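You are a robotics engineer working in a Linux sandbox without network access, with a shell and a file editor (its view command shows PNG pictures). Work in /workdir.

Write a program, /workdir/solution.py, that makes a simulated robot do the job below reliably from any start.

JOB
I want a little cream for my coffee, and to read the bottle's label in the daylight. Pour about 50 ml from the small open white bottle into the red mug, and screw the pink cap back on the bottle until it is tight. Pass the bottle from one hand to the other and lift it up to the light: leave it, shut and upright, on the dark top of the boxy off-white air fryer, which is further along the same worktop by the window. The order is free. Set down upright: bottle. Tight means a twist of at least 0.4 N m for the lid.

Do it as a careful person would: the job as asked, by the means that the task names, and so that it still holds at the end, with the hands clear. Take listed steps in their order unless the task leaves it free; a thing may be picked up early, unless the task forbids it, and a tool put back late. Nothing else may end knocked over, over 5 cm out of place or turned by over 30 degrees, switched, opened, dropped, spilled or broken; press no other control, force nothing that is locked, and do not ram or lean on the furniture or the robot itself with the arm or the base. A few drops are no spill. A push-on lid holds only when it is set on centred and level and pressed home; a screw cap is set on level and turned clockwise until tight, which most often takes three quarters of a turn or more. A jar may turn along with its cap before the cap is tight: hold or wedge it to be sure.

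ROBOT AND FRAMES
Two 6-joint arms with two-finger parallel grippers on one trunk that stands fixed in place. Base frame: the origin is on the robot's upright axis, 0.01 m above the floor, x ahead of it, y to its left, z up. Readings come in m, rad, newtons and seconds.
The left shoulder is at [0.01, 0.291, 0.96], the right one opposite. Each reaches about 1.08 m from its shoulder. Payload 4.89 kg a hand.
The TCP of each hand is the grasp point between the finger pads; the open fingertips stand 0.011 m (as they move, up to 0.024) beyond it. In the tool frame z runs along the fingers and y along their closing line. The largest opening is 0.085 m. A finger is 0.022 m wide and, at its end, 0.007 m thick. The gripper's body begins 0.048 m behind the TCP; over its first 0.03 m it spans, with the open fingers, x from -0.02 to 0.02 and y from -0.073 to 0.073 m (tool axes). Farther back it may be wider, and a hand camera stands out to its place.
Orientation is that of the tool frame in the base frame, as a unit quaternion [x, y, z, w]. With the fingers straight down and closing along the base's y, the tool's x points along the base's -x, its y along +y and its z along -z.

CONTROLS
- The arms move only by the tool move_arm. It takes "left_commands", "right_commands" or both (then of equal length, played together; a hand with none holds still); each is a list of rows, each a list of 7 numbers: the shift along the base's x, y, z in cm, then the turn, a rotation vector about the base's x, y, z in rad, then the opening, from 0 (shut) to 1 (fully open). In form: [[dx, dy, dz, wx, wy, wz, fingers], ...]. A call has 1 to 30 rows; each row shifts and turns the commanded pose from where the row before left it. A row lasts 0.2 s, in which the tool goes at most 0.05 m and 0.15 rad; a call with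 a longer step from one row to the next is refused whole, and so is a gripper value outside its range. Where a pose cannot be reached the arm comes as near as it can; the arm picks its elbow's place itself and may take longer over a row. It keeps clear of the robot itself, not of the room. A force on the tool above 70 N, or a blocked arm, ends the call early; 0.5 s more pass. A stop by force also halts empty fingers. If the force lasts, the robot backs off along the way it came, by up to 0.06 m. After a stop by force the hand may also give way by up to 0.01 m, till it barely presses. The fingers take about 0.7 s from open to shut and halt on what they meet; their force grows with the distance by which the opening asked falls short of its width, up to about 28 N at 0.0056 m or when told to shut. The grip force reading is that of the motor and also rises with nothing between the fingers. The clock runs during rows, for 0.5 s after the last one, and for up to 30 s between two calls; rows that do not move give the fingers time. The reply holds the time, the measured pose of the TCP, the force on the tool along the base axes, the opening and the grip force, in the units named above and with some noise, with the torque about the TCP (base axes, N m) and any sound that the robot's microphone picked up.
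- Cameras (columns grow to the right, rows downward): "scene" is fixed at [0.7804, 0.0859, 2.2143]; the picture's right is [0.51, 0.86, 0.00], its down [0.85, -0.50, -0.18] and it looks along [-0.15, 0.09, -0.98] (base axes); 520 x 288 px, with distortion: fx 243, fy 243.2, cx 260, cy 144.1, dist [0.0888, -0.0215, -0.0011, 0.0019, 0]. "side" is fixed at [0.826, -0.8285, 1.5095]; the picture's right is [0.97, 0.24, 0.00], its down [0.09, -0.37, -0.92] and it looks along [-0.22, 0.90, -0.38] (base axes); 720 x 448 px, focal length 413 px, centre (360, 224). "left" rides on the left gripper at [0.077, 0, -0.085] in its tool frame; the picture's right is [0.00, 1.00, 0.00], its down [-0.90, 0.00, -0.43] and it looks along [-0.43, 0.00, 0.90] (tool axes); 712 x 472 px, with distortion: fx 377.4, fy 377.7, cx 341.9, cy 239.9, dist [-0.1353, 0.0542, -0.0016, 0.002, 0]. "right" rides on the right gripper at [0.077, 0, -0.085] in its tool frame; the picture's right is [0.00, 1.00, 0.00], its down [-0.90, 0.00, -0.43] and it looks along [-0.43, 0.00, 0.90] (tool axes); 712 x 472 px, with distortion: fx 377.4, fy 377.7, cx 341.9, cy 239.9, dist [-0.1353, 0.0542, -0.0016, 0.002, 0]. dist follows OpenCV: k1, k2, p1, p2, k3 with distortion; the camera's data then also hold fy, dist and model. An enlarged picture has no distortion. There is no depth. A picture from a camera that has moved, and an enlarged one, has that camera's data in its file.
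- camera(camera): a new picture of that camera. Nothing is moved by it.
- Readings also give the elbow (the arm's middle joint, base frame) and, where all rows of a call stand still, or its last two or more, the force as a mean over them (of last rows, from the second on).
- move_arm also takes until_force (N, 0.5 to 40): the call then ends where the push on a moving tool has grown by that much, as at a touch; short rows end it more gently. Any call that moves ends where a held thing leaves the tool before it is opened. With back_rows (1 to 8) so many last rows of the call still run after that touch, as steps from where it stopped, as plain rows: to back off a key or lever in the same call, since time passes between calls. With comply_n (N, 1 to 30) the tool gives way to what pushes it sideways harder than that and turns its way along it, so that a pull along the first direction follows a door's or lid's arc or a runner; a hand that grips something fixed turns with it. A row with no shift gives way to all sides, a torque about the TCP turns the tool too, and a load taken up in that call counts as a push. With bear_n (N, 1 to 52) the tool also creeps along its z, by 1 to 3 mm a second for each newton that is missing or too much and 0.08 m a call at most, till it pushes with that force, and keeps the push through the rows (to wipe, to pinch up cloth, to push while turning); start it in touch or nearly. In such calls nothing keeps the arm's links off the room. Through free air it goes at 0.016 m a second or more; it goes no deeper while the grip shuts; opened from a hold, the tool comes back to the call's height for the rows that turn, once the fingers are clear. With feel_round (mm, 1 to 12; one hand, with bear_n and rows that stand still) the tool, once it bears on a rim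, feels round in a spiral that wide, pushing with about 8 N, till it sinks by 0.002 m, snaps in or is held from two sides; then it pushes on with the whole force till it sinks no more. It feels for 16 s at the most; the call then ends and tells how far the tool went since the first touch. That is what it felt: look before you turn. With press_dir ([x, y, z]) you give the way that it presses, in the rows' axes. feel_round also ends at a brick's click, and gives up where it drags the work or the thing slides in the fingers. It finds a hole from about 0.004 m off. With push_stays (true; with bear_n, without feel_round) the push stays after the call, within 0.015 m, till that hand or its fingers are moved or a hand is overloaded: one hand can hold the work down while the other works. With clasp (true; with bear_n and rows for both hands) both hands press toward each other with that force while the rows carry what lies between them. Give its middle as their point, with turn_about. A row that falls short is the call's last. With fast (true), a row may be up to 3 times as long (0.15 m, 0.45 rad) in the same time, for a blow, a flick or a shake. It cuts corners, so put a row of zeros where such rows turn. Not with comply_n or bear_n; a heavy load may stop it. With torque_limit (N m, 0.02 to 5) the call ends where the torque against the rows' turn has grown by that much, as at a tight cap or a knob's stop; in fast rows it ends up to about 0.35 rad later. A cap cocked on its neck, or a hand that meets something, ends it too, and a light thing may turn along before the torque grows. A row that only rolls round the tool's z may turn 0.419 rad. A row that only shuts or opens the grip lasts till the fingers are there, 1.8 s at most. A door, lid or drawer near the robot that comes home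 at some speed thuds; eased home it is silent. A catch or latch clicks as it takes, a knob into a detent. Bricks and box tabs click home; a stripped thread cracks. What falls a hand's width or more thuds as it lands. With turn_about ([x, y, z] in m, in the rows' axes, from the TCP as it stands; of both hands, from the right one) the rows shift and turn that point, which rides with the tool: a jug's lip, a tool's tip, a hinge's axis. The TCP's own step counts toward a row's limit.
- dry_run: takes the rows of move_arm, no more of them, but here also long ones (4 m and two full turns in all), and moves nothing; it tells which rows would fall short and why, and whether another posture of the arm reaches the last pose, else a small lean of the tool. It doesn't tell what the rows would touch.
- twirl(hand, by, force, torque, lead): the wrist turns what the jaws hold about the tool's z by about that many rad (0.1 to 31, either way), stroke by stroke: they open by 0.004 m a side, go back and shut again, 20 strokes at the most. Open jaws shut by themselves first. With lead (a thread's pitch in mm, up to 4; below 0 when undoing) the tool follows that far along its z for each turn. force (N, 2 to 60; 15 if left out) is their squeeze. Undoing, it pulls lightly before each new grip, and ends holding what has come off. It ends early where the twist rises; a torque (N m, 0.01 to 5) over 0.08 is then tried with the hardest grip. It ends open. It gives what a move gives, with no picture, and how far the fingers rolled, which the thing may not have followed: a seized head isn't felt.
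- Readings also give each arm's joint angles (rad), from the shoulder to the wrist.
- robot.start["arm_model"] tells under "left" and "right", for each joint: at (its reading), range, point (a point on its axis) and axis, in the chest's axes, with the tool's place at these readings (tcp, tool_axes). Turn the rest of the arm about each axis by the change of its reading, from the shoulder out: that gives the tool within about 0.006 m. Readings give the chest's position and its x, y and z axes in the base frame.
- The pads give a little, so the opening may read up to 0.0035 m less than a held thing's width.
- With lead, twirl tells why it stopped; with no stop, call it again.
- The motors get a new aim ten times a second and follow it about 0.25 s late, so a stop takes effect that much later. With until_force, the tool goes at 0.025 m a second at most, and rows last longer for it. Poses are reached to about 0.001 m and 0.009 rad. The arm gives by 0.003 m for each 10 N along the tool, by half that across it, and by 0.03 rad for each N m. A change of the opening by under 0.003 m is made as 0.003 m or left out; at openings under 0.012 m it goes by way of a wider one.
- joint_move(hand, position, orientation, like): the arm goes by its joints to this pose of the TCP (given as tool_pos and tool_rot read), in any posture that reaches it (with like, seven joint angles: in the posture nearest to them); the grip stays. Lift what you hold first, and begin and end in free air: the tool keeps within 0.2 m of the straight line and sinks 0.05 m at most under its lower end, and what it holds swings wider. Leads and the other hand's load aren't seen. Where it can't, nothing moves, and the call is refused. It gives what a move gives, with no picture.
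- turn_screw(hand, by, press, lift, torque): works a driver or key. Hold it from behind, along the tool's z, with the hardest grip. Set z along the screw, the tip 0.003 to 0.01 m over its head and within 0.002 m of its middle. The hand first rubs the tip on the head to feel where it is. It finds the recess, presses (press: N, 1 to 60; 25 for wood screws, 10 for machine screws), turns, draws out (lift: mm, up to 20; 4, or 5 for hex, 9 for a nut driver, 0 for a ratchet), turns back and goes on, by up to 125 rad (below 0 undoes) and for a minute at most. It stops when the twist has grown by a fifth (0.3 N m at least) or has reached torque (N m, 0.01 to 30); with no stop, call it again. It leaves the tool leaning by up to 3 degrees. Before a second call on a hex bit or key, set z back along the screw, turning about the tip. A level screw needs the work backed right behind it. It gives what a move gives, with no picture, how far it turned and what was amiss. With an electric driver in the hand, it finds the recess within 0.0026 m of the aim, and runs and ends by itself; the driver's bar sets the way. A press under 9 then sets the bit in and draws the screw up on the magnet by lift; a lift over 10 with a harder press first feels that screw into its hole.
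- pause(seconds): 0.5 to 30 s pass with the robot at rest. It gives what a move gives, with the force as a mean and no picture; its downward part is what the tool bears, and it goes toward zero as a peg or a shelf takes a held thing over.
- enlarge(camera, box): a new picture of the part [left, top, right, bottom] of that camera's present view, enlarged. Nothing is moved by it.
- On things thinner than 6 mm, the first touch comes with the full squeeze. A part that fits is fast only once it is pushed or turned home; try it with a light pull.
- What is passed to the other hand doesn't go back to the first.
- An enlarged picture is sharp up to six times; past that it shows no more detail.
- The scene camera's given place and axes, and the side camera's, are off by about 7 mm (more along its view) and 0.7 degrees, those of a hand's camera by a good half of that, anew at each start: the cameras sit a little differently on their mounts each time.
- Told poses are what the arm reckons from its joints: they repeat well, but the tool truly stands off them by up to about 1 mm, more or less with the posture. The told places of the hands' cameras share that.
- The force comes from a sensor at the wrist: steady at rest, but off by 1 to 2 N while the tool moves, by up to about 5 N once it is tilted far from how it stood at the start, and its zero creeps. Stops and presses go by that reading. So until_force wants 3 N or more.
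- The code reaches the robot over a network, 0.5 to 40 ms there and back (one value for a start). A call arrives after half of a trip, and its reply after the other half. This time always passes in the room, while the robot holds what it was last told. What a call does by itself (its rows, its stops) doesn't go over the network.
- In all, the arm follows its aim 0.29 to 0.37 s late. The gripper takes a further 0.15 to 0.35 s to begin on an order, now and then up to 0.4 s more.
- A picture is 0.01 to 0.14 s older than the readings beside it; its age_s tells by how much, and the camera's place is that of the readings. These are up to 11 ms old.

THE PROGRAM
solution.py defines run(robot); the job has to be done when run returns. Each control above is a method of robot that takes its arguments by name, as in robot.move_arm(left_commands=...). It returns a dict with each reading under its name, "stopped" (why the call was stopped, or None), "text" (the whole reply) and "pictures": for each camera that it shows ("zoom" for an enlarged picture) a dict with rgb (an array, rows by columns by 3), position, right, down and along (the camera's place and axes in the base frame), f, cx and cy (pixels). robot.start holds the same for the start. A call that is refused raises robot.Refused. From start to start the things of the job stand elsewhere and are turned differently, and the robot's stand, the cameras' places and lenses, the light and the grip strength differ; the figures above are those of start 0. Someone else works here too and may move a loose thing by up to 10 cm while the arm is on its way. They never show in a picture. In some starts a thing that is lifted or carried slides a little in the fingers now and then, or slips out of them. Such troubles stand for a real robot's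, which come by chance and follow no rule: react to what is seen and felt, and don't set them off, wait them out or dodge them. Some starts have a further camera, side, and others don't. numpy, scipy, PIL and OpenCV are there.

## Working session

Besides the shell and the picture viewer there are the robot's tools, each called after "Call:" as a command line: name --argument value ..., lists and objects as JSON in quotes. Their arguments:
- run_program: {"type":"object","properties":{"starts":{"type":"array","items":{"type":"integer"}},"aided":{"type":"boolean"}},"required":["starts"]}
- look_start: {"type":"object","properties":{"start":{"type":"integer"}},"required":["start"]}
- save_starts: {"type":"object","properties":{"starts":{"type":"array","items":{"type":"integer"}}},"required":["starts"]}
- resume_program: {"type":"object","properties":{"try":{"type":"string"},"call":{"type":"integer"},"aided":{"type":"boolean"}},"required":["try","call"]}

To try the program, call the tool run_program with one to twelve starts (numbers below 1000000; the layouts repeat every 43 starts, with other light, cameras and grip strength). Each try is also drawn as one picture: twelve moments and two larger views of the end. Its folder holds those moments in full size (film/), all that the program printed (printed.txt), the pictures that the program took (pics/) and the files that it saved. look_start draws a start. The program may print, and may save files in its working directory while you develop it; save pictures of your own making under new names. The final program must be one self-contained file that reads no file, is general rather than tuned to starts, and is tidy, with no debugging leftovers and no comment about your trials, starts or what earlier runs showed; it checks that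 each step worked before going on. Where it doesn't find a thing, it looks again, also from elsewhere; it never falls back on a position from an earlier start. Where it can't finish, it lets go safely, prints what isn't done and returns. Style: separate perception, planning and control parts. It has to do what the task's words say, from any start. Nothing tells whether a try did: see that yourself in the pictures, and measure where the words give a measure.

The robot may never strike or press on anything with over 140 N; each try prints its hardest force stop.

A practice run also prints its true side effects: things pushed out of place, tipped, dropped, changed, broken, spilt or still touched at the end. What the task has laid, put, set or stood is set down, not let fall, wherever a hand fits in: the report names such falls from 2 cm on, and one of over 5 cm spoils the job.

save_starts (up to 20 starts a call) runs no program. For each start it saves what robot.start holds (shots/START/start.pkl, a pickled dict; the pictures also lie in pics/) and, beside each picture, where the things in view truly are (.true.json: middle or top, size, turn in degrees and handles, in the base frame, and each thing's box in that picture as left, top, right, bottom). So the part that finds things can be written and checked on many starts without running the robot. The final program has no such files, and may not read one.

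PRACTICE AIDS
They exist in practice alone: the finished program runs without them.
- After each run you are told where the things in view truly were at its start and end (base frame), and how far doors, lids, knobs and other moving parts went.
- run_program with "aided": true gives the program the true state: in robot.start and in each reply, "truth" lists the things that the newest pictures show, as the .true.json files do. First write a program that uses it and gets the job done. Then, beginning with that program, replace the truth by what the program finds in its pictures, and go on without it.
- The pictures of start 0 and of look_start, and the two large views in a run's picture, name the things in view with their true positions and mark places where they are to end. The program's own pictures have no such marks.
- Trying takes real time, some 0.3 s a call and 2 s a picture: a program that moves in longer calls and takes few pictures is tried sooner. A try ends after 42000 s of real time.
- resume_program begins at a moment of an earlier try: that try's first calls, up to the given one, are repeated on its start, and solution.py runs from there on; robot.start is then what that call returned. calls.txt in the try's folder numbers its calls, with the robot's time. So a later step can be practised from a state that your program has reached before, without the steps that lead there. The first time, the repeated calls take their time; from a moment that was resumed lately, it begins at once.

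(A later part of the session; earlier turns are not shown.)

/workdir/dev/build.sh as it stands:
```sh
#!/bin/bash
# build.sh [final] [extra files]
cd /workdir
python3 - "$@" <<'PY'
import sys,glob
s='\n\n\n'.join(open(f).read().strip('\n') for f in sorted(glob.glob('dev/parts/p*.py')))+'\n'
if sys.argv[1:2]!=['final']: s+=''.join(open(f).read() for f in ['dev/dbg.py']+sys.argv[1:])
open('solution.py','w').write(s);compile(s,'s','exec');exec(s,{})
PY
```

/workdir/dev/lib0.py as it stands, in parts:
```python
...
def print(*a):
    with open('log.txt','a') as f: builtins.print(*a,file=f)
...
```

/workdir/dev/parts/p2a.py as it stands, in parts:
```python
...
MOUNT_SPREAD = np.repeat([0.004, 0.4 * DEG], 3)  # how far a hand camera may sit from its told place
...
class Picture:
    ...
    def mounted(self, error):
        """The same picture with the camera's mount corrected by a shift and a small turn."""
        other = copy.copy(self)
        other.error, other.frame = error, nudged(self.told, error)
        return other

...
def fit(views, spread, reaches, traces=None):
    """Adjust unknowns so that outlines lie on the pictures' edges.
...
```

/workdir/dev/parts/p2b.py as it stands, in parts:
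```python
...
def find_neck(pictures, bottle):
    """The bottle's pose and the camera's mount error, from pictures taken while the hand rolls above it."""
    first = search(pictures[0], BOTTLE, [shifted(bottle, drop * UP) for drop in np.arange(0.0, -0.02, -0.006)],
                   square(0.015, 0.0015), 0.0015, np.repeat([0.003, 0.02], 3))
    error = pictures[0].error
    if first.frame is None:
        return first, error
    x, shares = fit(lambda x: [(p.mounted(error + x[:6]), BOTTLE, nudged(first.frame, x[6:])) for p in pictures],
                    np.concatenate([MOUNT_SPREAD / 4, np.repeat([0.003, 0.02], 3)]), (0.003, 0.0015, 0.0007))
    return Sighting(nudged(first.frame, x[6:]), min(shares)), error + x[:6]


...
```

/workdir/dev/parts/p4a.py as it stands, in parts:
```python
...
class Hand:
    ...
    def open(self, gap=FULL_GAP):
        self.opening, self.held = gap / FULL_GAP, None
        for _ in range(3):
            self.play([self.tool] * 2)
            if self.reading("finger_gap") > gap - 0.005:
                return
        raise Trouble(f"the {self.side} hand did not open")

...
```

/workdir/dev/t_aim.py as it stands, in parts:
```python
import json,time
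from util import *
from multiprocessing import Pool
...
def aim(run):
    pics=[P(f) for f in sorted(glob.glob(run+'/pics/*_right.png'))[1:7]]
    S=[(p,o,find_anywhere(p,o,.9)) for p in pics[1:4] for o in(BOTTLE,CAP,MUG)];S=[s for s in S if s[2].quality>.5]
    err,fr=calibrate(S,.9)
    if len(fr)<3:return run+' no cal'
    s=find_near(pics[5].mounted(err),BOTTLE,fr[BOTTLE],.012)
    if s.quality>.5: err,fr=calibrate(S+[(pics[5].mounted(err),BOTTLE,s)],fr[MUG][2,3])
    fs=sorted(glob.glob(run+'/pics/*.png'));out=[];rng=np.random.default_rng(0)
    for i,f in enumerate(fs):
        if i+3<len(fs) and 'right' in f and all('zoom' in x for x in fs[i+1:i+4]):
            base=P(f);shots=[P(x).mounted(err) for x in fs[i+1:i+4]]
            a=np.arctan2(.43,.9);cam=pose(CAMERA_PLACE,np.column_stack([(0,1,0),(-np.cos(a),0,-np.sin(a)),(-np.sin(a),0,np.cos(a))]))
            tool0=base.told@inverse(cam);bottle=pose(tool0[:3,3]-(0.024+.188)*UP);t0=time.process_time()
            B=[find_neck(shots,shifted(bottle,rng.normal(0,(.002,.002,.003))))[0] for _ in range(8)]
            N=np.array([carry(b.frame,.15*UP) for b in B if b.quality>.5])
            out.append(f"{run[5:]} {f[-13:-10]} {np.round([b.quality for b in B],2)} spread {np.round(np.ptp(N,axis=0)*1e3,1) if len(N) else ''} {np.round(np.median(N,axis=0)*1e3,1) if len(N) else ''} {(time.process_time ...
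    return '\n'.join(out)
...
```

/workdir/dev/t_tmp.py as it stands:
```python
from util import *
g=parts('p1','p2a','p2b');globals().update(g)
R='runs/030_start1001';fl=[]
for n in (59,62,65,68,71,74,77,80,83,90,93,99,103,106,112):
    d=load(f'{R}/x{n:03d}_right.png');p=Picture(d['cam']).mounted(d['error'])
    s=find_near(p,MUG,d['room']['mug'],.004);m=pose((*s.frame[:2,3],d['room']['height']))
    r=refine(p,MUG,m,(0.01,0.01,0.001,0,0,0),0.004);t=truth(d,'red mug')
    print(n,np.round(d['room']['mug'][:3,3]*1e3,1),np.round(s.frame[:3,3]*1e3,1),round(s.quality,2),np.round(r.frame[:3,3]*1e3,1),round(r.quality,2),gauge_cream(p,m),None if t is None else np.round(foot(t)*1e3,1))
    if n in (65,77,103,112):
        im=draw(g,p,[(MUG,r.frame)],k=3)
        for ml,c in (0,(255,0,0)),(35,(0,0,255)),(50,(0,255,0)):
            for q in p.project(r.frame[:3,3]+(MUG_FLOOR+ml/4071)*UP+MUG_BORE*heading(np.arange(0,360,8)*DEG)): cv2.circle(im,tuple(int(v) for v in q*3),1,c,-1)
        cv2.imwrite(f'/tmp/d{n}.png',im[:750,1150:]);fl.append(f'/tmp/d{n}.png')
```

View /tmp/a.png

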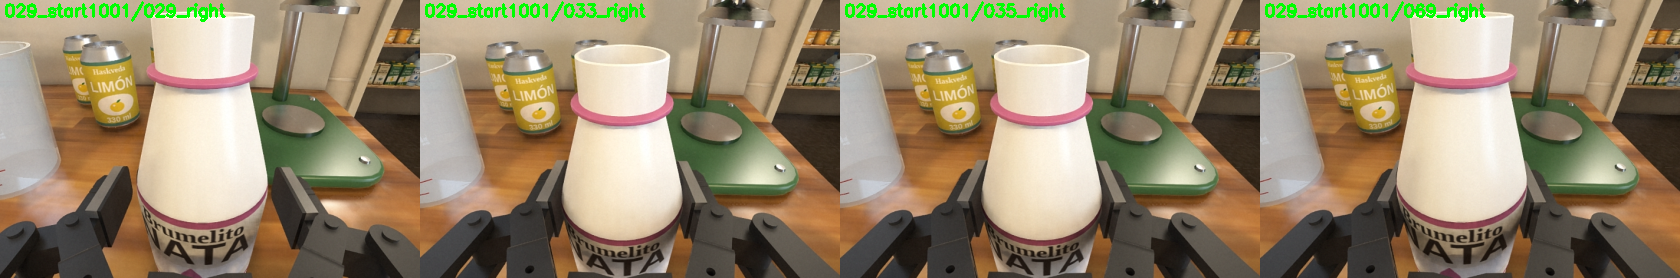

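```bash
cd /workdir; cp dev/parts/p2b.py /tmp/p2b.bak; sed -i 's/(0.003, 0.0015, 0.0007))/(0.004, 0.003, 0.0015, 0.001, 0.0007))/; s/x\[6:\]), min(shares))/x[6:]), np.mean(shares))/' dev/parts/p2b.py; grep -n -A3 "x, shares = fit(lambda x: \[(p.mounted" dev/parts/p2b.py; sed -i 's/^from util import \*/from util import *\nnp.set_printoptions(suppress=True)/' dev/t_aim.py; OMP_NUM_THREADS=1 python3 dev/t_aim.py runs/029_* runs/030_* runs/028_*; echo UNCALIBRATED; sed 's/P(x).mounted(err)/P(x)/' dev/t_aim.py > dev/t_tmp.py;  OMP_NUM_THREADS=1 python3 dev/t_tmp.py runs/029_*
```

```text
148:    x, shares = fit(lambda x: [(p.mounted(error + x[:6]), BOTTLE, nudged(first.frame, x[6:])) for p in pictures],
149-                    np.concatenate([MOUNT_SPREAD / 4, np.repeat([0.003, 0.02], 3)]), (0.004, 0.003, 0.0015, 0.001, 0.0007))
150-    return Sighting(nudged(first.frame, x[6:]), np.mean(shares)), error + x[:6]
151-
029_start1001 188 [0.81 0.81 0.81 0.81 0.81 0.81 0.81 0.81] spread [0.  0.  0.1] [ 580.6    0.8 1224.7] 0.1s
029_start10010 157 [0.81 0.8  0.81 0.81 0.81 0.81 0.81 0.81] spread [0.  0.  0.3] [ 540.3   -0.1 1229.6] 0.1s
029_start11011 160 [0.81 0.81 0.81 0.81 0.81 0.81 0.81 0.81] spread [0.  0.  0.1] [ 540.4   -0.6 1237.4] 0.1s
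029_start12012 153 [0.79 0.78 0.78 0.78 0.78 0.78 0.79 0.78] spread [0.  0.  0.2] [ 539.4    0.5 1236.4] 0.1s
029_start2002 160 [0.81 0.81 0.8  0.8  0.8  0.8  0.79 0.81] spread [0.  0.  0.2] [ 539.7   -0.6 1241.3] 0.1s
029_start3003 159 [0.81 0.81 0.81 0.81 0.81 0.81 0.81 0.81] spread [0. 0. 0.] [ 540.9    0.4 1238.8] 0.1s
029_start4004 160 [0.85 0.85 0.85 0.85 0.85 0.85 0.85 0.85] spread [0.  0.  0.1] [ 539.8    0.5 1231.9] 0.1s
029_start5005 153 [0.84 0.84 0.84 0.84 0.84 0.84 0.84 0.84] spread [0. 0. 0.] [ 539.9    1.1 1229.8] 0.1s
029_start6006 157 [0.83 0.83 0.84 0.82 0.83 0.83 0.84 0.82] spread [0.  0.  0.4] [ 579.1   -0.1 1224. ] 0.1s
029_start7007 155 [0.84 0.84 0.84 0.84 0.84 0.84 0.84 0.84] spread [0.  0.  0.1] [ 539.3   -1.2 1239.1] 0.1s
029_start8008 160 [0.84 0.84 0.84 0.84 0.84 0.84 0.84 0.84] spread [0.  0.  0.1] [ 539.7    0.6 1228.5] 0.1s
029_start9009 150 [0.63 0.82 0.81 0.81 0.63 0.82 0.63 0.81] spread [0.2 0.1 0.4] [ 580.6   -0.  1223.5] 0.1s
029_start9009 199 [0.78 0.78 0.78 0.78 0.78 0.78 0.78 0.78] spread [0. 0. 0.] [ 579.5    0.8 1224.9] 0.1s
030_start1001 175 [0.67 0.67 0.67 0.67 0.6  0.68 0.67 0.68] spread [0.1 0.1 0.7] [ 580.9    0.5 1223.8] 0.1s
030_start9009 156 [0.81 0.81 0.81 0.81 0.68 0.81 0.81 0.68] spread [0.1 0.  0.2] [ 579.     0.9 1224.9] 0.1s
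028_start510 160 [0.81 0.82 0.81 0.81 0.81 0.81 0.81 0.81] spread [0. 0. 0.] [ 579.4   -0.3 1225.2] 0.1s
028_start511 160 [0.89 0.89 0.89 0.89 0.9  0.89 0.89 0.89] spread [0.  0.  0.1] [ 580.7    0.4 1221.7] 0.1s
028_start512 196 [0.81 0.81 0.81 0.81 0.81 0.81 0.81 0.81] spread [0.  0.  0.1] [ 540.    -0.8 1229.1] 0.1s
028_start513 163 [0.8 0.8 0.8 0.8 0.8 0.8 0.8 0.8] spread [0.  0.  0.2] [ 539.9   -0.  1228. ] 0.1s
028_start514 163 [0.87 0.87 0.87 0.87 0.87 0.87 0.87 0.87] spread [0.  0.  0.1] [ 581.    -0.4 1221.9] 0.1s
028_start515 159 [0.87 0.87 0.87 0.87 0.87 0.87 0.86 0.87] spread [0. 0. 0.] [ 580.8   -0.3 1221.6] 0.1s
028_start516 160 [0.79 0.79 0.79 0.79 0.79 0.79 0.78 0.78] spread [0.  0.  0.1] [ 540.2    0.6 1228.9] 0.1s
028_start519 193 [0.82 0.82 0.82 0.82 0.82 0.82 0.82 0.82] spread [0.  0.  0.1] [ 540.3    0.2 1231.8] 0.1s
028_start521 188 [0.85 0.85 0.85 0.85 0.84 0.85 0.85 0.85] spread [0.  0.  0.1] [ 540.3   -0.2 1230.6] 0.1s
028_start522 156 [0.82 0.82 0.82 0.82 0.82 0.82 0.82 0.83] spread [0.  0.  0.1] [ 540.7    0.4 1227.3] 0.1s
028_start534 160 [0.82 0.82 0.82 0.82 0.82 0.82 0.82 0.82] spread [0.  0.  0.1] [ 540.4   -0.5 1231.6] 0.1s
028_start546 166 [0.81 0.81 0.81 0.81 0.81 0.81 0.81 0.81] spread [0.  0.  0.1] [ 539.1   -0.8 1230.6] 0.1s
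UNCALIBRATED
029_start1001 188 [0.35 0.35 0.36 0.35 0.35 0.35 0.36 0.36] spread   0.1s
029_start10010 157 [0.37 0.32 0.32 0.33 0.34 0.33 0.32 0.33] spread   0.1s
029_start11011 160 [0.34 0.34 0.33 0.35 0.34 0.34 0.34 0.34] spread   0.1s
029_start12012 153 [0.75 0.73 0.73 0.73 0.75 0.73 0.73 0.74] spread [0.  0.  0.3] [ 539.4    0.5 1237.3] 0.1s
029_start2002 160 [0.47 0.46 0.41 0.44 0.46 0.72 0.45 0.43] spread [0. 0. 0.] [ 539.7   -0.5 1241.9] 0.1s
029_start3003 159 [0.83 0.83 0.83 0.83 0.83 0.83 0.83 0.83] spread [0.  0.  0.2] [ 540.8    0.4 1241.3] 0.1s
029_start4004 160 [0.86 0.85 0.85 0.85 0.86 0.86 0.86 0.86] spread [0.  0.  0.1] [ 539.8    0.5 1223. ] 0.1s
029_start5005 153 [0.36 0.38 0.38 0.37 0.37 0.36 0.37 0.36] spread   0.1s
029_start6006 157 [0.34 0.34 0.33 0.33 0.34 0.34 0.33 0.34] spread   0.1s
029_start7007 155 [0.71 0.7  0.84 0.71 0.71 0.82 0.75 0.83] spread [0.1 0.1 0.4] [ 539.2   -1.2 1240.3] 0.1s
029_start8008 160 [0.84 0.84 0.84 0.84 0.84 0.84 0.84 0.84] spread [0. 0. 0.] [ 539.7    0.6 1229.9] 0.1s
029_start9009 150 [0.41 0.41 0.52 0.48 0.4  0.42 0.43 0.48] spread [0. 0. 0.] [ 580.6    0.3 1221. ] 0.1s
029_start9009 199 [0.68 0.67 0.68 0.69 0.67 0.68 0.67 0.68] spread [0.  0.  0.2] [ 579.5    0.8 1222.3] 0.1s
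```

```bash
cd /workdir; python3 - <<'E'
f='dev/parts/p2b.py';s=open(f).read()
s=s.replace('''    x, shares = fit(lambda x: [(p.mounted(error + x[:6])''','''    spread = np.concatenate([MOUNT_SPREAD / 4, np.repeat([0.003, 0.02], 3)])
    x, shares = fit(lambda x: [(p.mounted(error + x[:6])''')
s=s.replace('np.concatenate([MOUNT_SPREAD / 4, np.repeat([0.003, 0.02], 3)]), (0.004','spread, (0.004')
open(f,'w').write(s)
print([l+43*k for l,k in zip((1,2,4,7,8,9,11,13,14,16,19),(301,577,811,1203,1777,2222,3141,4096,5003,6111,7919))])
E
awk 'length>120' dev/parts/*.py; cp -r dev/parts dev/bak/parts_031; dev/build.sh
```

```text
[12944, 24813, 34877, 51736, 76419, 95555, 135074, 176141, 215143, 262789, 340536]
```

Call:
run_program --starts '[12944,24813,34877,51736,76419,95555,135074,176141,215143,262789,340536,479]' --aided true

```text
start 12944: the program ran to its end; ended at 246 s after 182 calls; force stops 0; side effects: none; picture: runs/031_start12944/film.png
truly, at the start (base frame, m): cream bottle middle [0.876, -0.047, 0.979], turned -167.0 degrees; red mug middle [0.771, -0.229, 0.946], turned 89.0 degrees; air fryer middle [0.871, 0.448, 1.05], turned -84.0 degrees
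truly, at the end (base frame, m): cream bottle middle [0.863, 0.434, 1.279], turned -47.0 degrees; red mug middle [0.771, -0.229, 0.946], turned 89.0 degrees; air fryer middle [0.871, 0.448, 1.05], turned -84.0 degrees; air fryer timer dial middle [0.73, 0.376, 1.136], turned to 0.0 degrees (shut 0.0, open 270.0); air fryer temperature dial middle [0.719, 0.491, 1.136], turned to 0.0 degrees (shut 0.0, open 270.0); sugar bowl middle [0.745, 0.154, 0.925], turned 6.0 degrees; air fryer basket middle [0.785, 0.44, 0.987], slid to 0.0 (shut 0.0, open 0.195)
truly, parts that move: air fryer timer dial turns from 0 (shut) to 270 (open) degrees: 0 at the start, 0 to 0 on the way, 0 at the end; air fryer temperature dial turns from 0 (shut) to 270 (open) degrees: 0 at the start, 0 to 0 on the way, 0 at the end; can crusher ram slides from 0 (shut) to 100 (open) mm: 0 at the start, 0 to 0 on the way, 0 at the end; can crusher lever turns from 0 (shut) to 125 (open) degrees: 0 at the start, 0 to 0 on the way, 0 at the end; air fryer basket slides from 0 (shut) to 195 (open) mm: 0 at the start, 0 to 0 on the way, 0 at the end; small yellow food box lid turns from 0 (shut) to 115 (open) degrees: -0 at the start, -0 to -0 on the way, -0 at the end; food box cupboard right door turns from 0 (shut) to 95 (open) degrees: 0 at the start, 0 to 0 on the way, 0 at the end; sandwich press switch turns from -7 (shut) to 7 (open) degrees: -7 at the start, -7 to -7 on the way, -7 at the end
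Done: about 53 ml are in the mug, and the shut bottle stands on the air fryer.

start 24813: the program ran to its end; ended at 257 s after 186 calls; force stops 0; side effects: none; picture: runs/031_start24813/film.png
truly, at the start (base frame, m): cream bottle middle [0.898, -0.089, 0.983], turned -87.0 degrees; red mug middle [0.927, -0.217, 0.95], turned -23.0 degrees; air fryer middle [0.792, 0.401, 1.054], turned -94.0 degrees
truly, at the end (base frame, m): cream bottle middle [0.788, 0.399, 1.283], turned 19.0 degrees; red mug middle [0.927, -0.217, 0.95], turned -23.0 degrees; air fryer middle [0.792, 0.401, 1.054], turned -94.0 degrees; air fryer basket middle [0.705, 0.408, 0.99], slid to 0.0 (shut 0.0, open 0.195); lid middle [0.788, 0.399, 1.357], turned -48.0 degrees; sugar bowl middle [0.727, 0.088, 0.929], turned 5.0 degrees
truly, parts that move: air fryer temperature dial turns from 0 (shut) to 270 (open) degrees: 0 at the start, 0 to 0 on the way, 0 at the end; air fryer timer dial turns from 0 (shut) to 270 (open) degrees: 0 at the start, 0 to 0 on the way, 0 at the end; air fryer basket slides from 0 (shut) to 195 (open) mm: 0 at the start, 0 to 0 on the way, 0 at the end; can crusher ram slides from 0 (shut) to 100 (open) mm: 0 at the start, 0 to 0 on the way, 0 at the end; can crusher lever turns from 0 (shut) to 125 (open) degrees: 0 at the start, 0 to 0 on the way, 0 at the end; food box cupboard right door turns from 0 (shut) to 95 (open) degrees: 0 at the start, 0 to 0 on the way, 0 at the end; sandwich press plate turns from 0 (shut) to 100 (open) degrees: -0 at the start, -0 to -0 on the way, -0 at the end
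Done: about 48 ml are in the mug, and the shut bottle stands on the air fryer.

start 34877: the program ran to its end; ended at 254 s after 179 calls; force stops 0; side effects: none; picture: runs/031_start34877/film.png
truly, at the start (base frame, m): cream bottle middle [0.895, -0.172, 0.983], turned 122.0 degrees; red mug middle [0.722, -0.384, 0.95], turned 117.0 degrees; air fryer middle [0.879, 0.269, 1.054], turned -100.0 degrees
truly, at the end (base frame, m): cream bottle middle [0.847, 0.269, 1.283], turned -145.0 degrees; red mug middle [0.722, -0.384, 0.95], turned 117.0 degrees; air fryer middle [0.879, 0.269, 1.054], turned -100.0 degrees; air fryer basket middle [0.793, 0.283, 0.991], slid to 0.0 (shut 0.0, open 0.195); lid middle [0.847, 0.269, 1.358], turned -52.0 degrees
truly, parts that move: air fryer timer dial turns from 0 (shut) to 270 (open) degrees: 0 at the start, 0 to 0 on the way, 0 at the end; air fryer temperature dial turns from 0 (shut) to 270 (open) degrees: 0 at the start, 0 to 0 on the way, 0 at the end; can crusher ram slides from 0 (shut) to 100 (open) mm: 0 at the start, 0 to 0 on the way, 0 at the end; can crusher lever turns from 0 (shut) to 125 (open) degrees: 0 at the start, 0 to 0 on the way, 0 at the end; air fryer basket slides from 0 (shut) to 195 (open) mm: 0 at the start, 0 to 0 on the way, 0 at the end; sandwich press switch turns from -7 (shut) to 7 (open) degrees: -7 at the start, -7 to -7 on the way, -7 at the end; food box cupboard right door turns from 0 (shut) to 95 (open) degrees: 0 at the start, 0 to 0 on the way, 0 at the end; breakfast cupboard left door turns from 0 (shut) to 95 (open) degrees: 0 at the start, 0 to 0 on the way, 0 at the end
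Done: about 52 ml are in the mug, and the shut bottle stands on the air fryer.

start 51736: the program ran to its end; ended at 265 s after 185 calls; force stops 0; side effects: none; picture: runs/031_start51736/film.png
truly, at the start (base frame, m): cream bottle middle [0.8, -0.016, 0.984], turned 14.0 degrees; red mug middle [0.868, -0.2, 0.951], turned -29.0 degrees; air fryer middle [0.828, 0.38, 1.055], turned -87.0 degrees; air fryer timer dial middle [0.683, 0.316, 1.141], turned to 0.0 degrees (shut 0.0, open 270.0)
truly, at the end (base frame, m): cream bottle middle [0.814, 0.369, 1.284], turned 126.0 degrees; red mug middle [0.868, -0.2, 0.951], turned -29.0 degrees; air fryer middle [0.828, 0.38, 1.055], turned -87.0 degrees; air fryer timer dial middle [0.683, 0.316, 1.141], turned to 0.0 degrees (shut 0.0, open 270.0); air fryer temperature dial middle [0.678, 0.432, 1.141], turned to 0.0 degrees (shut 0.0, open 270.0); air fryer basket middle [0.741, 0.376, 0.991], slid to 0.0 (shut 0.0, open 0.195); lid middle [0.814, 0.369, 1.358], turned -45.0 degrees; sugar bowl middle [0.685, 0.094, 0.93], turned 3.0 degrees
truly, parts that move: air fryer timer dial turns from 0 (shut) to 270 (open) degrees: 0 at the start, 0 to 0 on the way, 0 at the end; air fryer temperature dial turns from 0 (shut) to 270 (open) degrees: 0 at the start, 0 to 0 on the way, 0 at the end; air fryer basket slides from 0 (shut) to 195 (open) mm: 0 at the start, 0 to 0 on the way, 0 at the end; can crusher ram slides from 0 (shut) to 100 (open) mm: 0 at the start, 0 to 0 on the way, 0 at the end; can crusher lever turns from 0 (shut) to 125 (open) degrees: 0 at the start, 0 to 0 on the way, 0 at the end; sandwich press switch turns from -7 (shut) to 7 (open) degrees: -7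 at the start, -7 to -7 on the way, -7 at the end; food box cupboard right door turns from 0 (shut) to 95 (open) degrees: 0 at the start, 0 to 0 on the way, 0 at the end; breakfast cupboard left door turns from 0 (shut) to 95 (open) degrees: 0 at the start, 0 to 0 on the way, 0 at the end
Done: about 50 ml are in the mug, and the shut bottle stands on the air fryer.

start 76419: the program ran to its end; ended at 156 s after 122 calls; force stops 0; side effects: none; picture: runs/031_start76419/film.png
truly, at the start (base frame, m): cream bottle middle [0.391, -0.778, 0.984], turned 34.0 degrees; red mug middle [0.268, -0.86, 0.951], turned -48.0 degrees; air fryer middle [0.764, -0.506, 1.055], turned -141.0 degrees; air fryer timer dial middle [0.627, -0.427, 1.141], turned to 0.0 degrees (shut 0.0, open 270.0)
truly, at the end (base frame, m): cream bottle middle [0.391, -0.779, 0.984], turned 55.0 degrees; red mug middle [0.268, -0.86, 0.951], turned -48.0 degrees; air fryer middle [0.764, -0.506, 1.055], turned -141.0 degrees; air fryer timer dial middle [0.627, -0.427, 1.141], turned to 0.0 degrees (shut 0.0, open 270.0); air fryer temperature dial middle [0.718, -0.354, 1.141], turned to 0.0 degrees (shut 0.0, open 270.0); air fryer basket middle [0.71, -0.438, 0.992], slid to 0.0 (shut 0.0, open 0.195); sugar bowl middle [0.449, -0.559, 0.93], turned -51.0 degrees
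truly, parts that move: air fryer timer dial turns from 0 (shut) to 270 (open) degrees: 0 at the start, 0 to 0 on the way, 0 at the end; air fryer temperature dial turns from 0 (shut) to 270 (open) degrees: 0 at the start, 0 to 0 on the way, 0 at the end; air fryer basket slides from 0 (shut) to 195 (open) mm: 0 at the start, 0 to 0 on the way, 0 at the end; can crusher ram slides from 0 (shut) to 100 (open) mm: 0 at the start, 0 to 0 on the way, 0 at the end; can crusher lever turns from 0 (shut) to 125 (open) degrees: 0 at the start, 0 to 0 on the way, 0 at the end
Stopped because the place for the bottle is out of reach. Not done: moving the bottle along the worktop, screwing the cap on, passing the bottle to the other hand, standing the bottle on the air fryer.

start 95555: the program ran to its end; ended at 253 s after 185 calls; force stops 0; side effects: none; picture: runs/031_start95555/film.png
truly, at the start (base frame, m): cream bottle middle [0.894, -0.234, 0.975], turned -54.0 degrees; red mug middle [0.769, -0.313, 0.942], turned -151.0 degrees; air fryer middle [0.874, 0.251, 1.046], turned -99.0 degrees; air fryer timer dial middle [0.719, 0.216, 1.132], turned to 0.0 degrees (shut 0.0, open 270.0)
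truly, at the end (base frame, m): cream bottle middle [0.865, 0.249, 1.275], turned 94.0 degrees; red mug middle [0.769, -0.313, 0.942], turned -151.0 degrees; air fryer middle [0.874, 0.251, 1.046], turned -99.0 degrees; air fryer timer dial middle [0.719, 0.216, 1.132], turned to 0.0 degrees (shut 0.0, open 270.0); air fryer temperature dial middle [0.737, 0.331, 1.132], turned to 0.0 degrees (shut 0.0, open 270.0); air fryer basket middle [0.788, 0.264, 0.983], slid to 0.0 (shut 0.0, open 0.195); lid middle [0.865, 0.249, 1.35], turned -59.0 degrees
truly, parts that move: air fryer timer dial turns from 0 (shut) to 270 (open) degrees: 0 at the start, 0 to 0 on the way, 0 at the end; air fryer temperature dial turns from 0 (shut) to 270 (open) degrees: 0 at the start, 0 to 0 on the way, 0 at the end; can crusher ram slides from 0 (shut) to 100 (open) mm: 0 at the start, 0 to 0 on the way, 0 at the end; can crusher lever turns from 0 (shut) to 125 (open) degrees: 0 at the start, 0 to 0 on the way, 0 at the end; air fryer basket slides from 0 (shut) to 195 (open) mm: 0 at the start, 0 to 0 on the way, 0 at the end; sandwich press switch turns from -7 (shut) to 7 (open) degrees: -7 at the start, -7 to -7 on the way, -7 at the end; food box cupboard right door turns from 0 (shut) to 95 (open) degrees: 0 at the start, 0 to 0 on the way, 0 at the end; breakfast cupboard left door turns from 0 (shut) to 95 (open) degrees: 0 at the start, 0 to 0 on the way, 0 at the end
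Done: about 51 ml are in the mug, and the shut bottle stands on the air fryer.

start 135074: the program ran to its end; ended at 249 s after 179 calls; force stops 0; side effects: none; picture: runs/031_start135074/film.png
truly, at the start (base frame, m): cream bottle middle [0.853, -0.213, 0.97], turned 114.0 degrees; red mug middle [0.738, -0.434, 0.937], turned 115.0 degrees; air fryer middle [0.88, 0.218, 1.041], turned -95.0 degrees; air fryer timer dial middle [0.728, 0.172, 1.127], turned to 0.0 degrees (shut 0.0, open 270.0)
truly, at the end (base frame, m): cream bottle middle [0.865, 0.22, 1.27], turned -133.0 degrees; red mug middle [0.738, -0.434, 0.937], turned 115.0 degrees; air fryer middle [0.88, 0.218, 1.041], turned -95.0 degrees; air fryer timer dial middle [0.728, 0.172, 1.127], turned to 0.0 degrees (shut 0.0, open 270.0); air fryer temperature dial middle [0.738, 0.288, 1.127], turned to 0.0 degrees (shut 0.0, open 270.0); air fryer basket middle [0.794, 0.225, 0.978], slid to 0.0 (shut 0.0, open 0.195); lid middle [0.865, 0.22, 1.345], turned -58.0 degrees
truly, parts that move: air fryer timer dial turns from 0 (shut) to 270 (open) degrees: 0 at the start, 0 to 0 on the way, 0 at the end; air fryer temperature dial turns from 0 (shut) to 270 (open) degrees: 0 at the start, 0 to 0 on the way, 0 at the end; can crusher ram slides from 0 (shut) to 100 (open) mm: 0 at the start, 0 to 0 on the way, 0 at the end; can crusher lever turns from 0 (shut) to 125 (open) degrees: 0 at the start, 0 to 0 on the way, 0 at the end; air fryer basket slides from 0 (shut) to 195 (open) mm: 0 at the start, 0 to 0 on the way, 0 at the end; sandwich press switch turns from -7 (shut) to 7 (open) degrees: -7 at the start, -7 to -7 on the way, -7 at the end; food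 box cupboard right door turns from 0 (shut) to 95 (open) degrees: 0 at the start, 0 to 0 on the way, 0 at the end; sandwich press plate turns from 0 (shut) to 100 (open) degrees: -0 at the start, -0 to -0 on the way, -0 at the end
Done: about 52 ml are in the mug, and the shut bottle stands on the air fryer.

start 176141: the program ran to its end; ended at 248 s after 181 calls; force stops 0; side effects: none; picture: runs/031_start176141/film.png
truly, at the start (base frame, m): cream bottle middle [0.817, -0.165, 0.983], turned -134.0 degrees; red mug middle [0.806, -0.331, 0.951], turned -148.0 degrees; air fryer middle [0.842, 0.319, 1.055], turned -88.0 degrees; air fryer timer dial middle [0.697, 0.256, 1.141], turned to 0.0 degrees (shut 0.0, open 270.0)
truly, at the end (base frame, m): cream bottle middle [0.834, 0.322, 1.284], turned -22.0 degrees; red mug middle [0.806, -0.331, 0.951], turned -148.0 degrees; air fryer middle [0.842, 0.319, 1.055], turned -88.0 degrees; air fryer timer dial middle [0.697, 0.256, 1.141], turned to 0.0 degrees (shut 0.0, open 270.0); air fryer temperature dial middle [0.693, 0.372, 1.141], turned to 0.0 degrees (shut 0.0, open 270.0); air fryer basket middle [0.755, 0.316, 0.991], slid to 0.0 (shut 0.0, open 0.195); lid middle [0.834, 0.322, 1.358], turned -55.0 degrees; sugar bowl middle [0.696, 0.034, 0.93], turned 2.0 degrees
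truly, parts that move: air fryer timer dial turns from 0 (shut) to 270 (open) degrees: 0 at the start, 0 to 0 on the way, 0 at the end; air fryer temperature dial turns from 0 (shut) to 270 (open) degrees: 0 at the start, 0 to 0 on the way, 0 at the end; air fryer basket slides from 0 (shut) to 195 (open) mm: 0 at the start, 0 to 0 on the way, 0 at the end; can crusher ram slides from 0 (shut) to 100 (open) mm: 0 at the start, 0 to 0 on the way, 0 at the end; can crusher lever turns from 0 (shut) to 125 (open) degrees: 0 at the start, 0 to 0 on the way, 0 at the end; sandwich press switch turns from -7 (shut) to 7 (open) degrees: -7 at the start, -7 to -7 on the way, -7 at the end; food box cupboard right door turns from 0 (shut) to 95 (open) degrees: 0 at the start, 0 to 0 on the way, 0 at the end; breakfast cupboard left door turns from 0 (shut) to 95 (open) degrees: 0 at the start, 0 to 0 on the way, 0 at the end
Done: about 51 ml are in the mug, and the shut bottle stands on the air fryer.

start 215143: the program ran to its end; ended at 242 s after 176 calls; force stops 0; side effects: none; picture: runs/031_start215143/film.png
truly, at the start (base frame, m): cream bottle middle [0.788, -0.201, 0.987], turned 59.0 degrees; red mug middle [0.666, -0.361, 0.954], turned -111.0 degrees; air fryer middle [0.87, 0.233, 1.058], turned -95.0 degrees; air fryer timer dial middle [0.717, 0.189, 1.144], turned to 0.0 degrees (shut 0.0, open 270.0)
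truly, at the end (base frame, m): cream bottle middle [0.856, 0.229, 1.287], turned 170.0 degrees; red mug middle [0.666, -0.361, 0.954], turned -111.0 degrees; air fryer middle [0.87, 0.233, 1.058], turned -95.0 degrees; air fryer timer dial middle [0.717, 0.189, 1.144], turned to 0.0 degrees (shut 0.0, open 270.0); air fryer temperature dial middle [0.728, 0.304, 1.144], turned to 0.0 degrees (shut 0.0, open 270.0); air fryer basket middle [0.783, 0.241, 0.995], slid to 0.0 (shut 0.0, open 0.195); lid middle [0.856, 0.229, 1.362], turned -57.0 degrees
truly, parts that move: air fryer timer dial turns from 0 (shut) to 270 (open) degrees: 0 at the start, 0 to 0 on the way, 0 at the end; air fryer temperature dial turns from 0 (shut) to 270 (open) degrees: 0 at the start, 0 to 0 on the way, 0 at the end; can crusher ram slides from 0 (shut) to 100 (open) mm: 0 at the start, 0 to 0 on the way, 0 at the end; breakfast cupboard right door turns from 0 (shut) to 95 (open) degrees: 0 at the start, 0 to 0 on the way, 0 at the end; air fryer basket slides from 0 (shut) to 195 (open) mm: 0 at the start, 0 to 0 on the way, 0 at the end; can crusher lever turns from 0 (shut) to 125 (open) degrees: 0 at the start, 0 to 0 on the way, 0 at the end; sandwich press switch turns from -7 (shut) to 7 (open) degrees: -7 at the start, -7 to -7 on the way, -7 at the end; food box cupboard right door turns from 0 (shut) to 95 (open) degrees: 0 at the start, 0 to 0 on the way, 0 at the end
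Done: about 46 ml are in the mug, and the shut bottle stands on the air fryer.

start 262789: the program ran to its end; ended at 294 s after 205 calls; force stops 0; side effects: none; picture: runs/031_start262789/film.png
truly, at the start (base frame, m): cream bottle middle [0.87, -0.158, 0.972], turned 115.0 degrees; red mug middle [0.708, -0.235, 0.939], turned -154.0 degrees; air fryer middle [0.856, 0.293, 1.043], turned -96.0 degrees; air fryer timer dial middle [0.704, 0.251, 1.129], turned to 0.0 degrees (shut 0.0, open 270.0)
truly, at the end (base frame, m): cream bottle middle [0.84, 0.288, 1.272], turned -114.0 degrees; red mug middle [0.708, -0.235, 0.939], turned -154.0 degrees; air fryer middle [0.856, 0.293, 1.043], turned -96.0 degrees; air fryer timer dial middle [0.704, 0.251, 1.129], turned to 0.0 degrees (shut 0.0, open 270.0); air fryer temperature dial middle [0.716, 0.366, 1.129], turned to 0.0 degrees (shut 0.0, open 270.0); air fryer basket middle [0.77, 0.302, 0.98], slid to 0.0 (shut 0.0, open 0.195); lid middle [0.84, 0.288, 1.347], turned -58.0 degrees
truly, parts that move: air fryer timer dial turns from 0 (shut) to 270 (open) degrees: 0 at the start, 0 to 0 on the way, 0 at the end; air fryer temperature dial turns from 0 (shut) to 270 (open) degrees: 0 at the start, 0 to 0 on the way, 0 at the end; can crusher ram slides from 0 (shut) to 100 (open) mm: 0 at the start, 0 to 0 on the way, 0 at the end; can crusher lever turns from 0 (shut) to 125 (open) degrees: 0 at the start, 0 to 0 on the way, 0 at the end; air fryer basket slides from 0 (shut) to 195 (open) mm: 0 at the start, 0 to 0 on the way, 0 at the end; sandwich press switch turns from -7 (shut) to 7 (open) degrees: -7 at the start, -7 to -7 on the way, -7 at the end;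 food box cupboard right door turns from 0 (shut) to 95 (open) degrees: 0 at the start, 0 to 0 on the way, 0 at the end; breakfast cupboard left door turns from 0 (shut) to 95 (open) degrees: 0 at the start, 0 to 0 on the way, 0 at the end
Done: about 49 ml are in the mug, and the shut bottle stands on the air fryer.

start 340536: the program ran to its end; ended at 244 s after 182 calls; force stops 0; side effects: none; picture: runs/031_start340536/film.png
truly, at the start (base frame, m): cream bottle middle [0.74, -0.282, 0.989], turned 80.0 degrees; red mug middle [0.628, -0.327, 0.956], turned -32.0 degrees; air fryer middle [0.857, 0.223, 1.06], turned -97.0 degrees; air fryer timer dial middle [0.703, 0.183, 1.146], turned to 0.0 degrees (shut 0.0, open 270.0)
truly, at the end (base frame, m): cream bottle middle [0.854, 0.221, 1.289], turned -119.0 degrees; red mug middle [0.627, -0.327, 0.956], turned -32.0 degrees; air fryer middle [0.857, 0.223, 1.06], turned -97.0 degrees; air fryer timer dial middle [0.703, 0.183, 1.146], turned to 0.0 degrees (shut 0.0, open 270.0); air fryer temperature dial middle [0.717, 0.298, 1.146], turned to 0.0 degrees (shut 0.0, open 270.0); air fryer basket middle [0.77, 0.233, 0.997], slid to 0.0 (shut 0.0, open 0.195); lid middle [0.854, 0.221, 1.364], turned -70.0 degrees
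truly, parts that move: air fryer timer dial turns from 0 (shut) to 270 (open) degrees: 0 at the start, 0 to 0 on the way, 0 at the end; air fryer temperature dial turns from 0 (shut) to 270 (open) degrees: 0 at the start, 0 to 0 on the way, 0 at the end; can crusher ram slides from 0 (shut) to 100 (open) mm: 0 at the start, 0 to 0 on the way, 0 at the end; can crusher lever turns from 0 (shut) to 125 (open) degrees: 0 at the start, 0 to 0 on the way, 0 at the end; breakfast cupboard right door turns from 0 (shut) to 95 (open) degrees: 0 at the start, 0 to 0 on the way, 0 at the end; air fryer basket slides from 0 (shut) to 195 (open) mm: 0 at the start, 0 to 0 on the way, 0 at the end; sandwich press switch turns from -7 (shut) to 7 (open) degrees: -7 at the start, -7 to -7 on the way, -7 at the end; food box cupboard right door turns from 0 (shut) to 95 (open) degrees: 0 at the start, 0 to 0 on the way, 0 at the end
Done: about 55 ml are in the mug, and the shut bottle stands on the air fryer.

start 479: the program ran to its end; ended at 149 s after 119 calls; force stops 0; side effects: none; picture: runs/031_start479/film.png
truly, at the start (base frame, m): cream bottle middle [0.504, -0.773, 0.987], turned -109.0 degrees; red mug middle [0.284, -0.769, 0.954], turned -59.0 degrees; air fryer middle [0.85, -0.448, 1.058], turned -136.0 degrees
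truly, at the end (base frame, m): cream bottle middle [0.505, -0.775, 0.987], turned -97.0 degrees; red mug middle [0.284, -0.769, 0.954], turned -59.0 degrees; air fryer middle [0.85, -0.448, 1.058], turned -136.0 degrees; air fryer timer dial middle [0.706, -0.382, 1.144], turned to 0.0 degrees (shut 0.0, open 270.0); air fryer temperature dial middle [0.79, -0.302, 1.144], turned to 0.0 degrees (shut 0.0, open 270.0); sugar bowl middle [0.541, -0.531, 0.933], turned -46.0 degrees; air fryer basket middle [0.79, -0.386, 0.994], slid to 0.0 (shut 0.0, open 0.195)
truly, parts that move: air fryer timer dial turns from 0 (shut) to 270 (open) degrees: 0 at the start, 0 to 0 on the way, 0 at the end; air fryer temperature dial turns from 0 (shut) to 270 (open) degrees: 0 at the start, 0 to 0 on the way, 0 at the end; can crusher ram slides from 0 (shut) to 100 (open) mm: 0 at the start, 0 to 0 on the way, 0 at the end; air fryer basket slides from 0 (shut) to 195 (open) mm: 0 at the start, 0 to 0 on the way, 0 at the end; can crusher lever turns from 0 (shut) to 125 (open) degrees: 0 at the start, 0 to 0 on the way, 0 at the end
Stopped because the place for the bottle is out of reach. Not done: moving the bottle along the worktop, screwing the cap on, passing the bottle to the other hand, standing the bottle on the air fryer.
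```

```bash
cd /workdir; dev/build.sh final; python3 dev/summ.py 031 | cut -c1-300
```

```text
== 031_start479 L6 80.8:13 81.8:22 82.5:30 83.0:36 83.2:44 83.4:45 83.5:49 69.5:50 69.5:50 69.5:50 | mugq 0.41 grip 78.4 78.2
   q fryer 0.36 bottle 0.00 cap 0.00 mug 0.00 neck hcap  end touch 27 4 twist
    [16] TEXT right hand out of reach, approached as far as the arm can: row 12 (row 12: the arm would meet the ro ; [18] TEXT right hand out of reach, approached as far as the arm can: row 1 (row 1: the arm would meet the robo ; [25] sees_change -> False ; [105] >> relay ; [105] >> put_back ; [107]
== 031_start12944 L1 79.6:10 80.7:7 81.9:22 82.4:30 82.9:38 83.0:43 83.2:44 83.4:43 83.6:50 69.6:52 69.6:52 69.6:52 | mugq 0.49 grip 78.3 78.5
   q fryer 0.86 bottle 0.84 cap 0.98 mug 0.90 neck 0.84 hcap 0.83 end 0.92 touch 18 4 26 4 twist 0.67@4.60
    [16] sees_change -> False
== 031_start24813 L2 79.6:3 80.8:4 82.0:21 82.5:30 82.9:44 68.9:35 68.9:35 68.9:36 82.9:44 83.1:50 69.1:40 69.1:48 69.1:48 | mugq 0.4 grip 79.9 80.0
   q fryer 0.89 bottle 0.59 cap 0.96 mug 0.47 neck 0.81 hcap 0.81 end 0.93 touch 19 5 25 4 twist 0.61@4.60
    [16] sees_change -> False
== 031_start34877 L4 80.8:12 81.8:23 82.4:32 82.7:36 83.0:40 83.2:44 83.4:48 69.4:52 69.4:51 69.4:52 | mugq 0.41 grip 80.0 79.8
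   q fryer 0.97 bottle 0.70 cap 0.94 mug 0.83 neck 0.81 hcap 0.81 end 0.85 touch 19 6 26 4 twist 0.65@4.60
    [16] sees_change -> False
== 031_start51736 L7 80.8:13 81.7:21 82.5:30 82.9:39 83.1:44 83.2:43 83.5:50 69.5:50 69.5:50 69.5:50 | mugq 0.41 grip 77.8 77.8
   q fryer 0.94 bottle 0.82 cap 0.96 mug 0.54 neck 0.83 hcap 0.81 end 0.90 touch 9 15 5 25 4 twist 0.66@4.60
    [16] sees_change -> False ; [142] >> grip_anew
== 031_start76419 L8 79.6:9 80.8:14 81.9:23 82.6:30 83.0:30 83.7:42 83.9:46 84.0:52 70.0:54 70.0:54 70.0:54 | mugq 0.35 grip 77.0 76.9
   q fryer 0.42 bottle 0.00 cap 0.00 mug 0.00 neck hcap  end touch 25 3 twist
    [16] TEXT right hand out of reach, approached as far as the arm can: row 12 (row 12: the arm would meet the ro ; [18] TEXT right hand out of reach, approached as far as the arm can: row 1 (row 1: the arm would meet the robo ; [27] sees_change -> False ; [107] >> relay ; [107] >> put_back ; [109]
== 031_start95555 L9 80.8:15 81.6:25 82.1:32 82.5:34 83.0:43 83.2:44 83.4:48 69.4:51 69.4:50 69.4:52 | mugq 0.39 grip 78.6 78.6
   q fryer 0.97 bottle 0.83 cap 0.94 mug 0.84 neck 0.82 hcap 0.79 end 0.93 touch 18 5 24 4 twist 0.73@4.67
    [16] sees_change -> False ; [147] >> grip_anew
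== 031_start135074 L11 80.8:11 81.9:21 82.6:30 83.0:39 83.1:39 83.5:45 83.7:51 69.7:52 69.7:52 69.7:52 | mugq 0.36 grip 78.1 78.2
   q fryer 1.00 bottle 0.69 cap 0.96 mug 0.70 neck 0.80 hcap 0.81 end 0.95 touch 19 6 25 4 twist 0.65@4.60
    [16] sees_change -> False
== 031_start176141 L13 80.8:15 81.6:22 82.4:33 82.6:32 83.2:43 83.4:44 83.5:52 69.5:51 69.5:51 69.5:52 | mugq 0.35 grip 78.9 78.6
   q fryer 1.00 bottle 0.76 cap 0.96 mug 0.75 neck 0.83 hcap 0.74 end 0.89 touch 10 15 6 26 4 twist 0.66@4.67
    [16] sees_change -> False
== 031_start215143 L14 79.6:3 80.8:16 81.6:22 82.4:35 82.5:43 82.7:39 83.1:47 69.1:46 69.1:46 69.1:48 | mugq 0.43 grip 78.1 77.8
   q fryer 0.97 bottle 0.82 cap 0.98 mug 0.91 neck 0.83 hcap 0.83 end 0.94 touch 19 6 25 5 twist 0.62@4.60
    [16] sees_change -> False
== 031_start262789 L16 80.8:10 81.9:24 82.4:29 83.0:34 83.4:41 83.5:48 69.5:48 69.5:48 69.5:49 | mugq 0.33 grip 79.0 78.7
   q fryer 0.97 bottle 0.70 cap 0.93 mug 0.69 neck 0.81 hcap 0.76 end 0.89 touch 19 6 25 4 twist 0.71@4.67
    [16] sees_change -> False ; [26] >> put_back ; [29] lift_off -> False ; [29] >> start_over
== 031_start340536 L19 79.6:17 80.3:8 81.5:19 82.2:30 82.5:35 82.9:42 83.1:43 83.3:46 83.4:49 69.4:54 69.4:54 69.4:54 | mugq 0.47 grip 78.2 78.0
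   q fryer 0.97 bottle 0.87 cap 0.94 mug 0.74 neck 0.82 hcap 0.89 end 0.81 touch 19 5 25 4 twist 0.65@4.80
    [16] sees_change -> False
```

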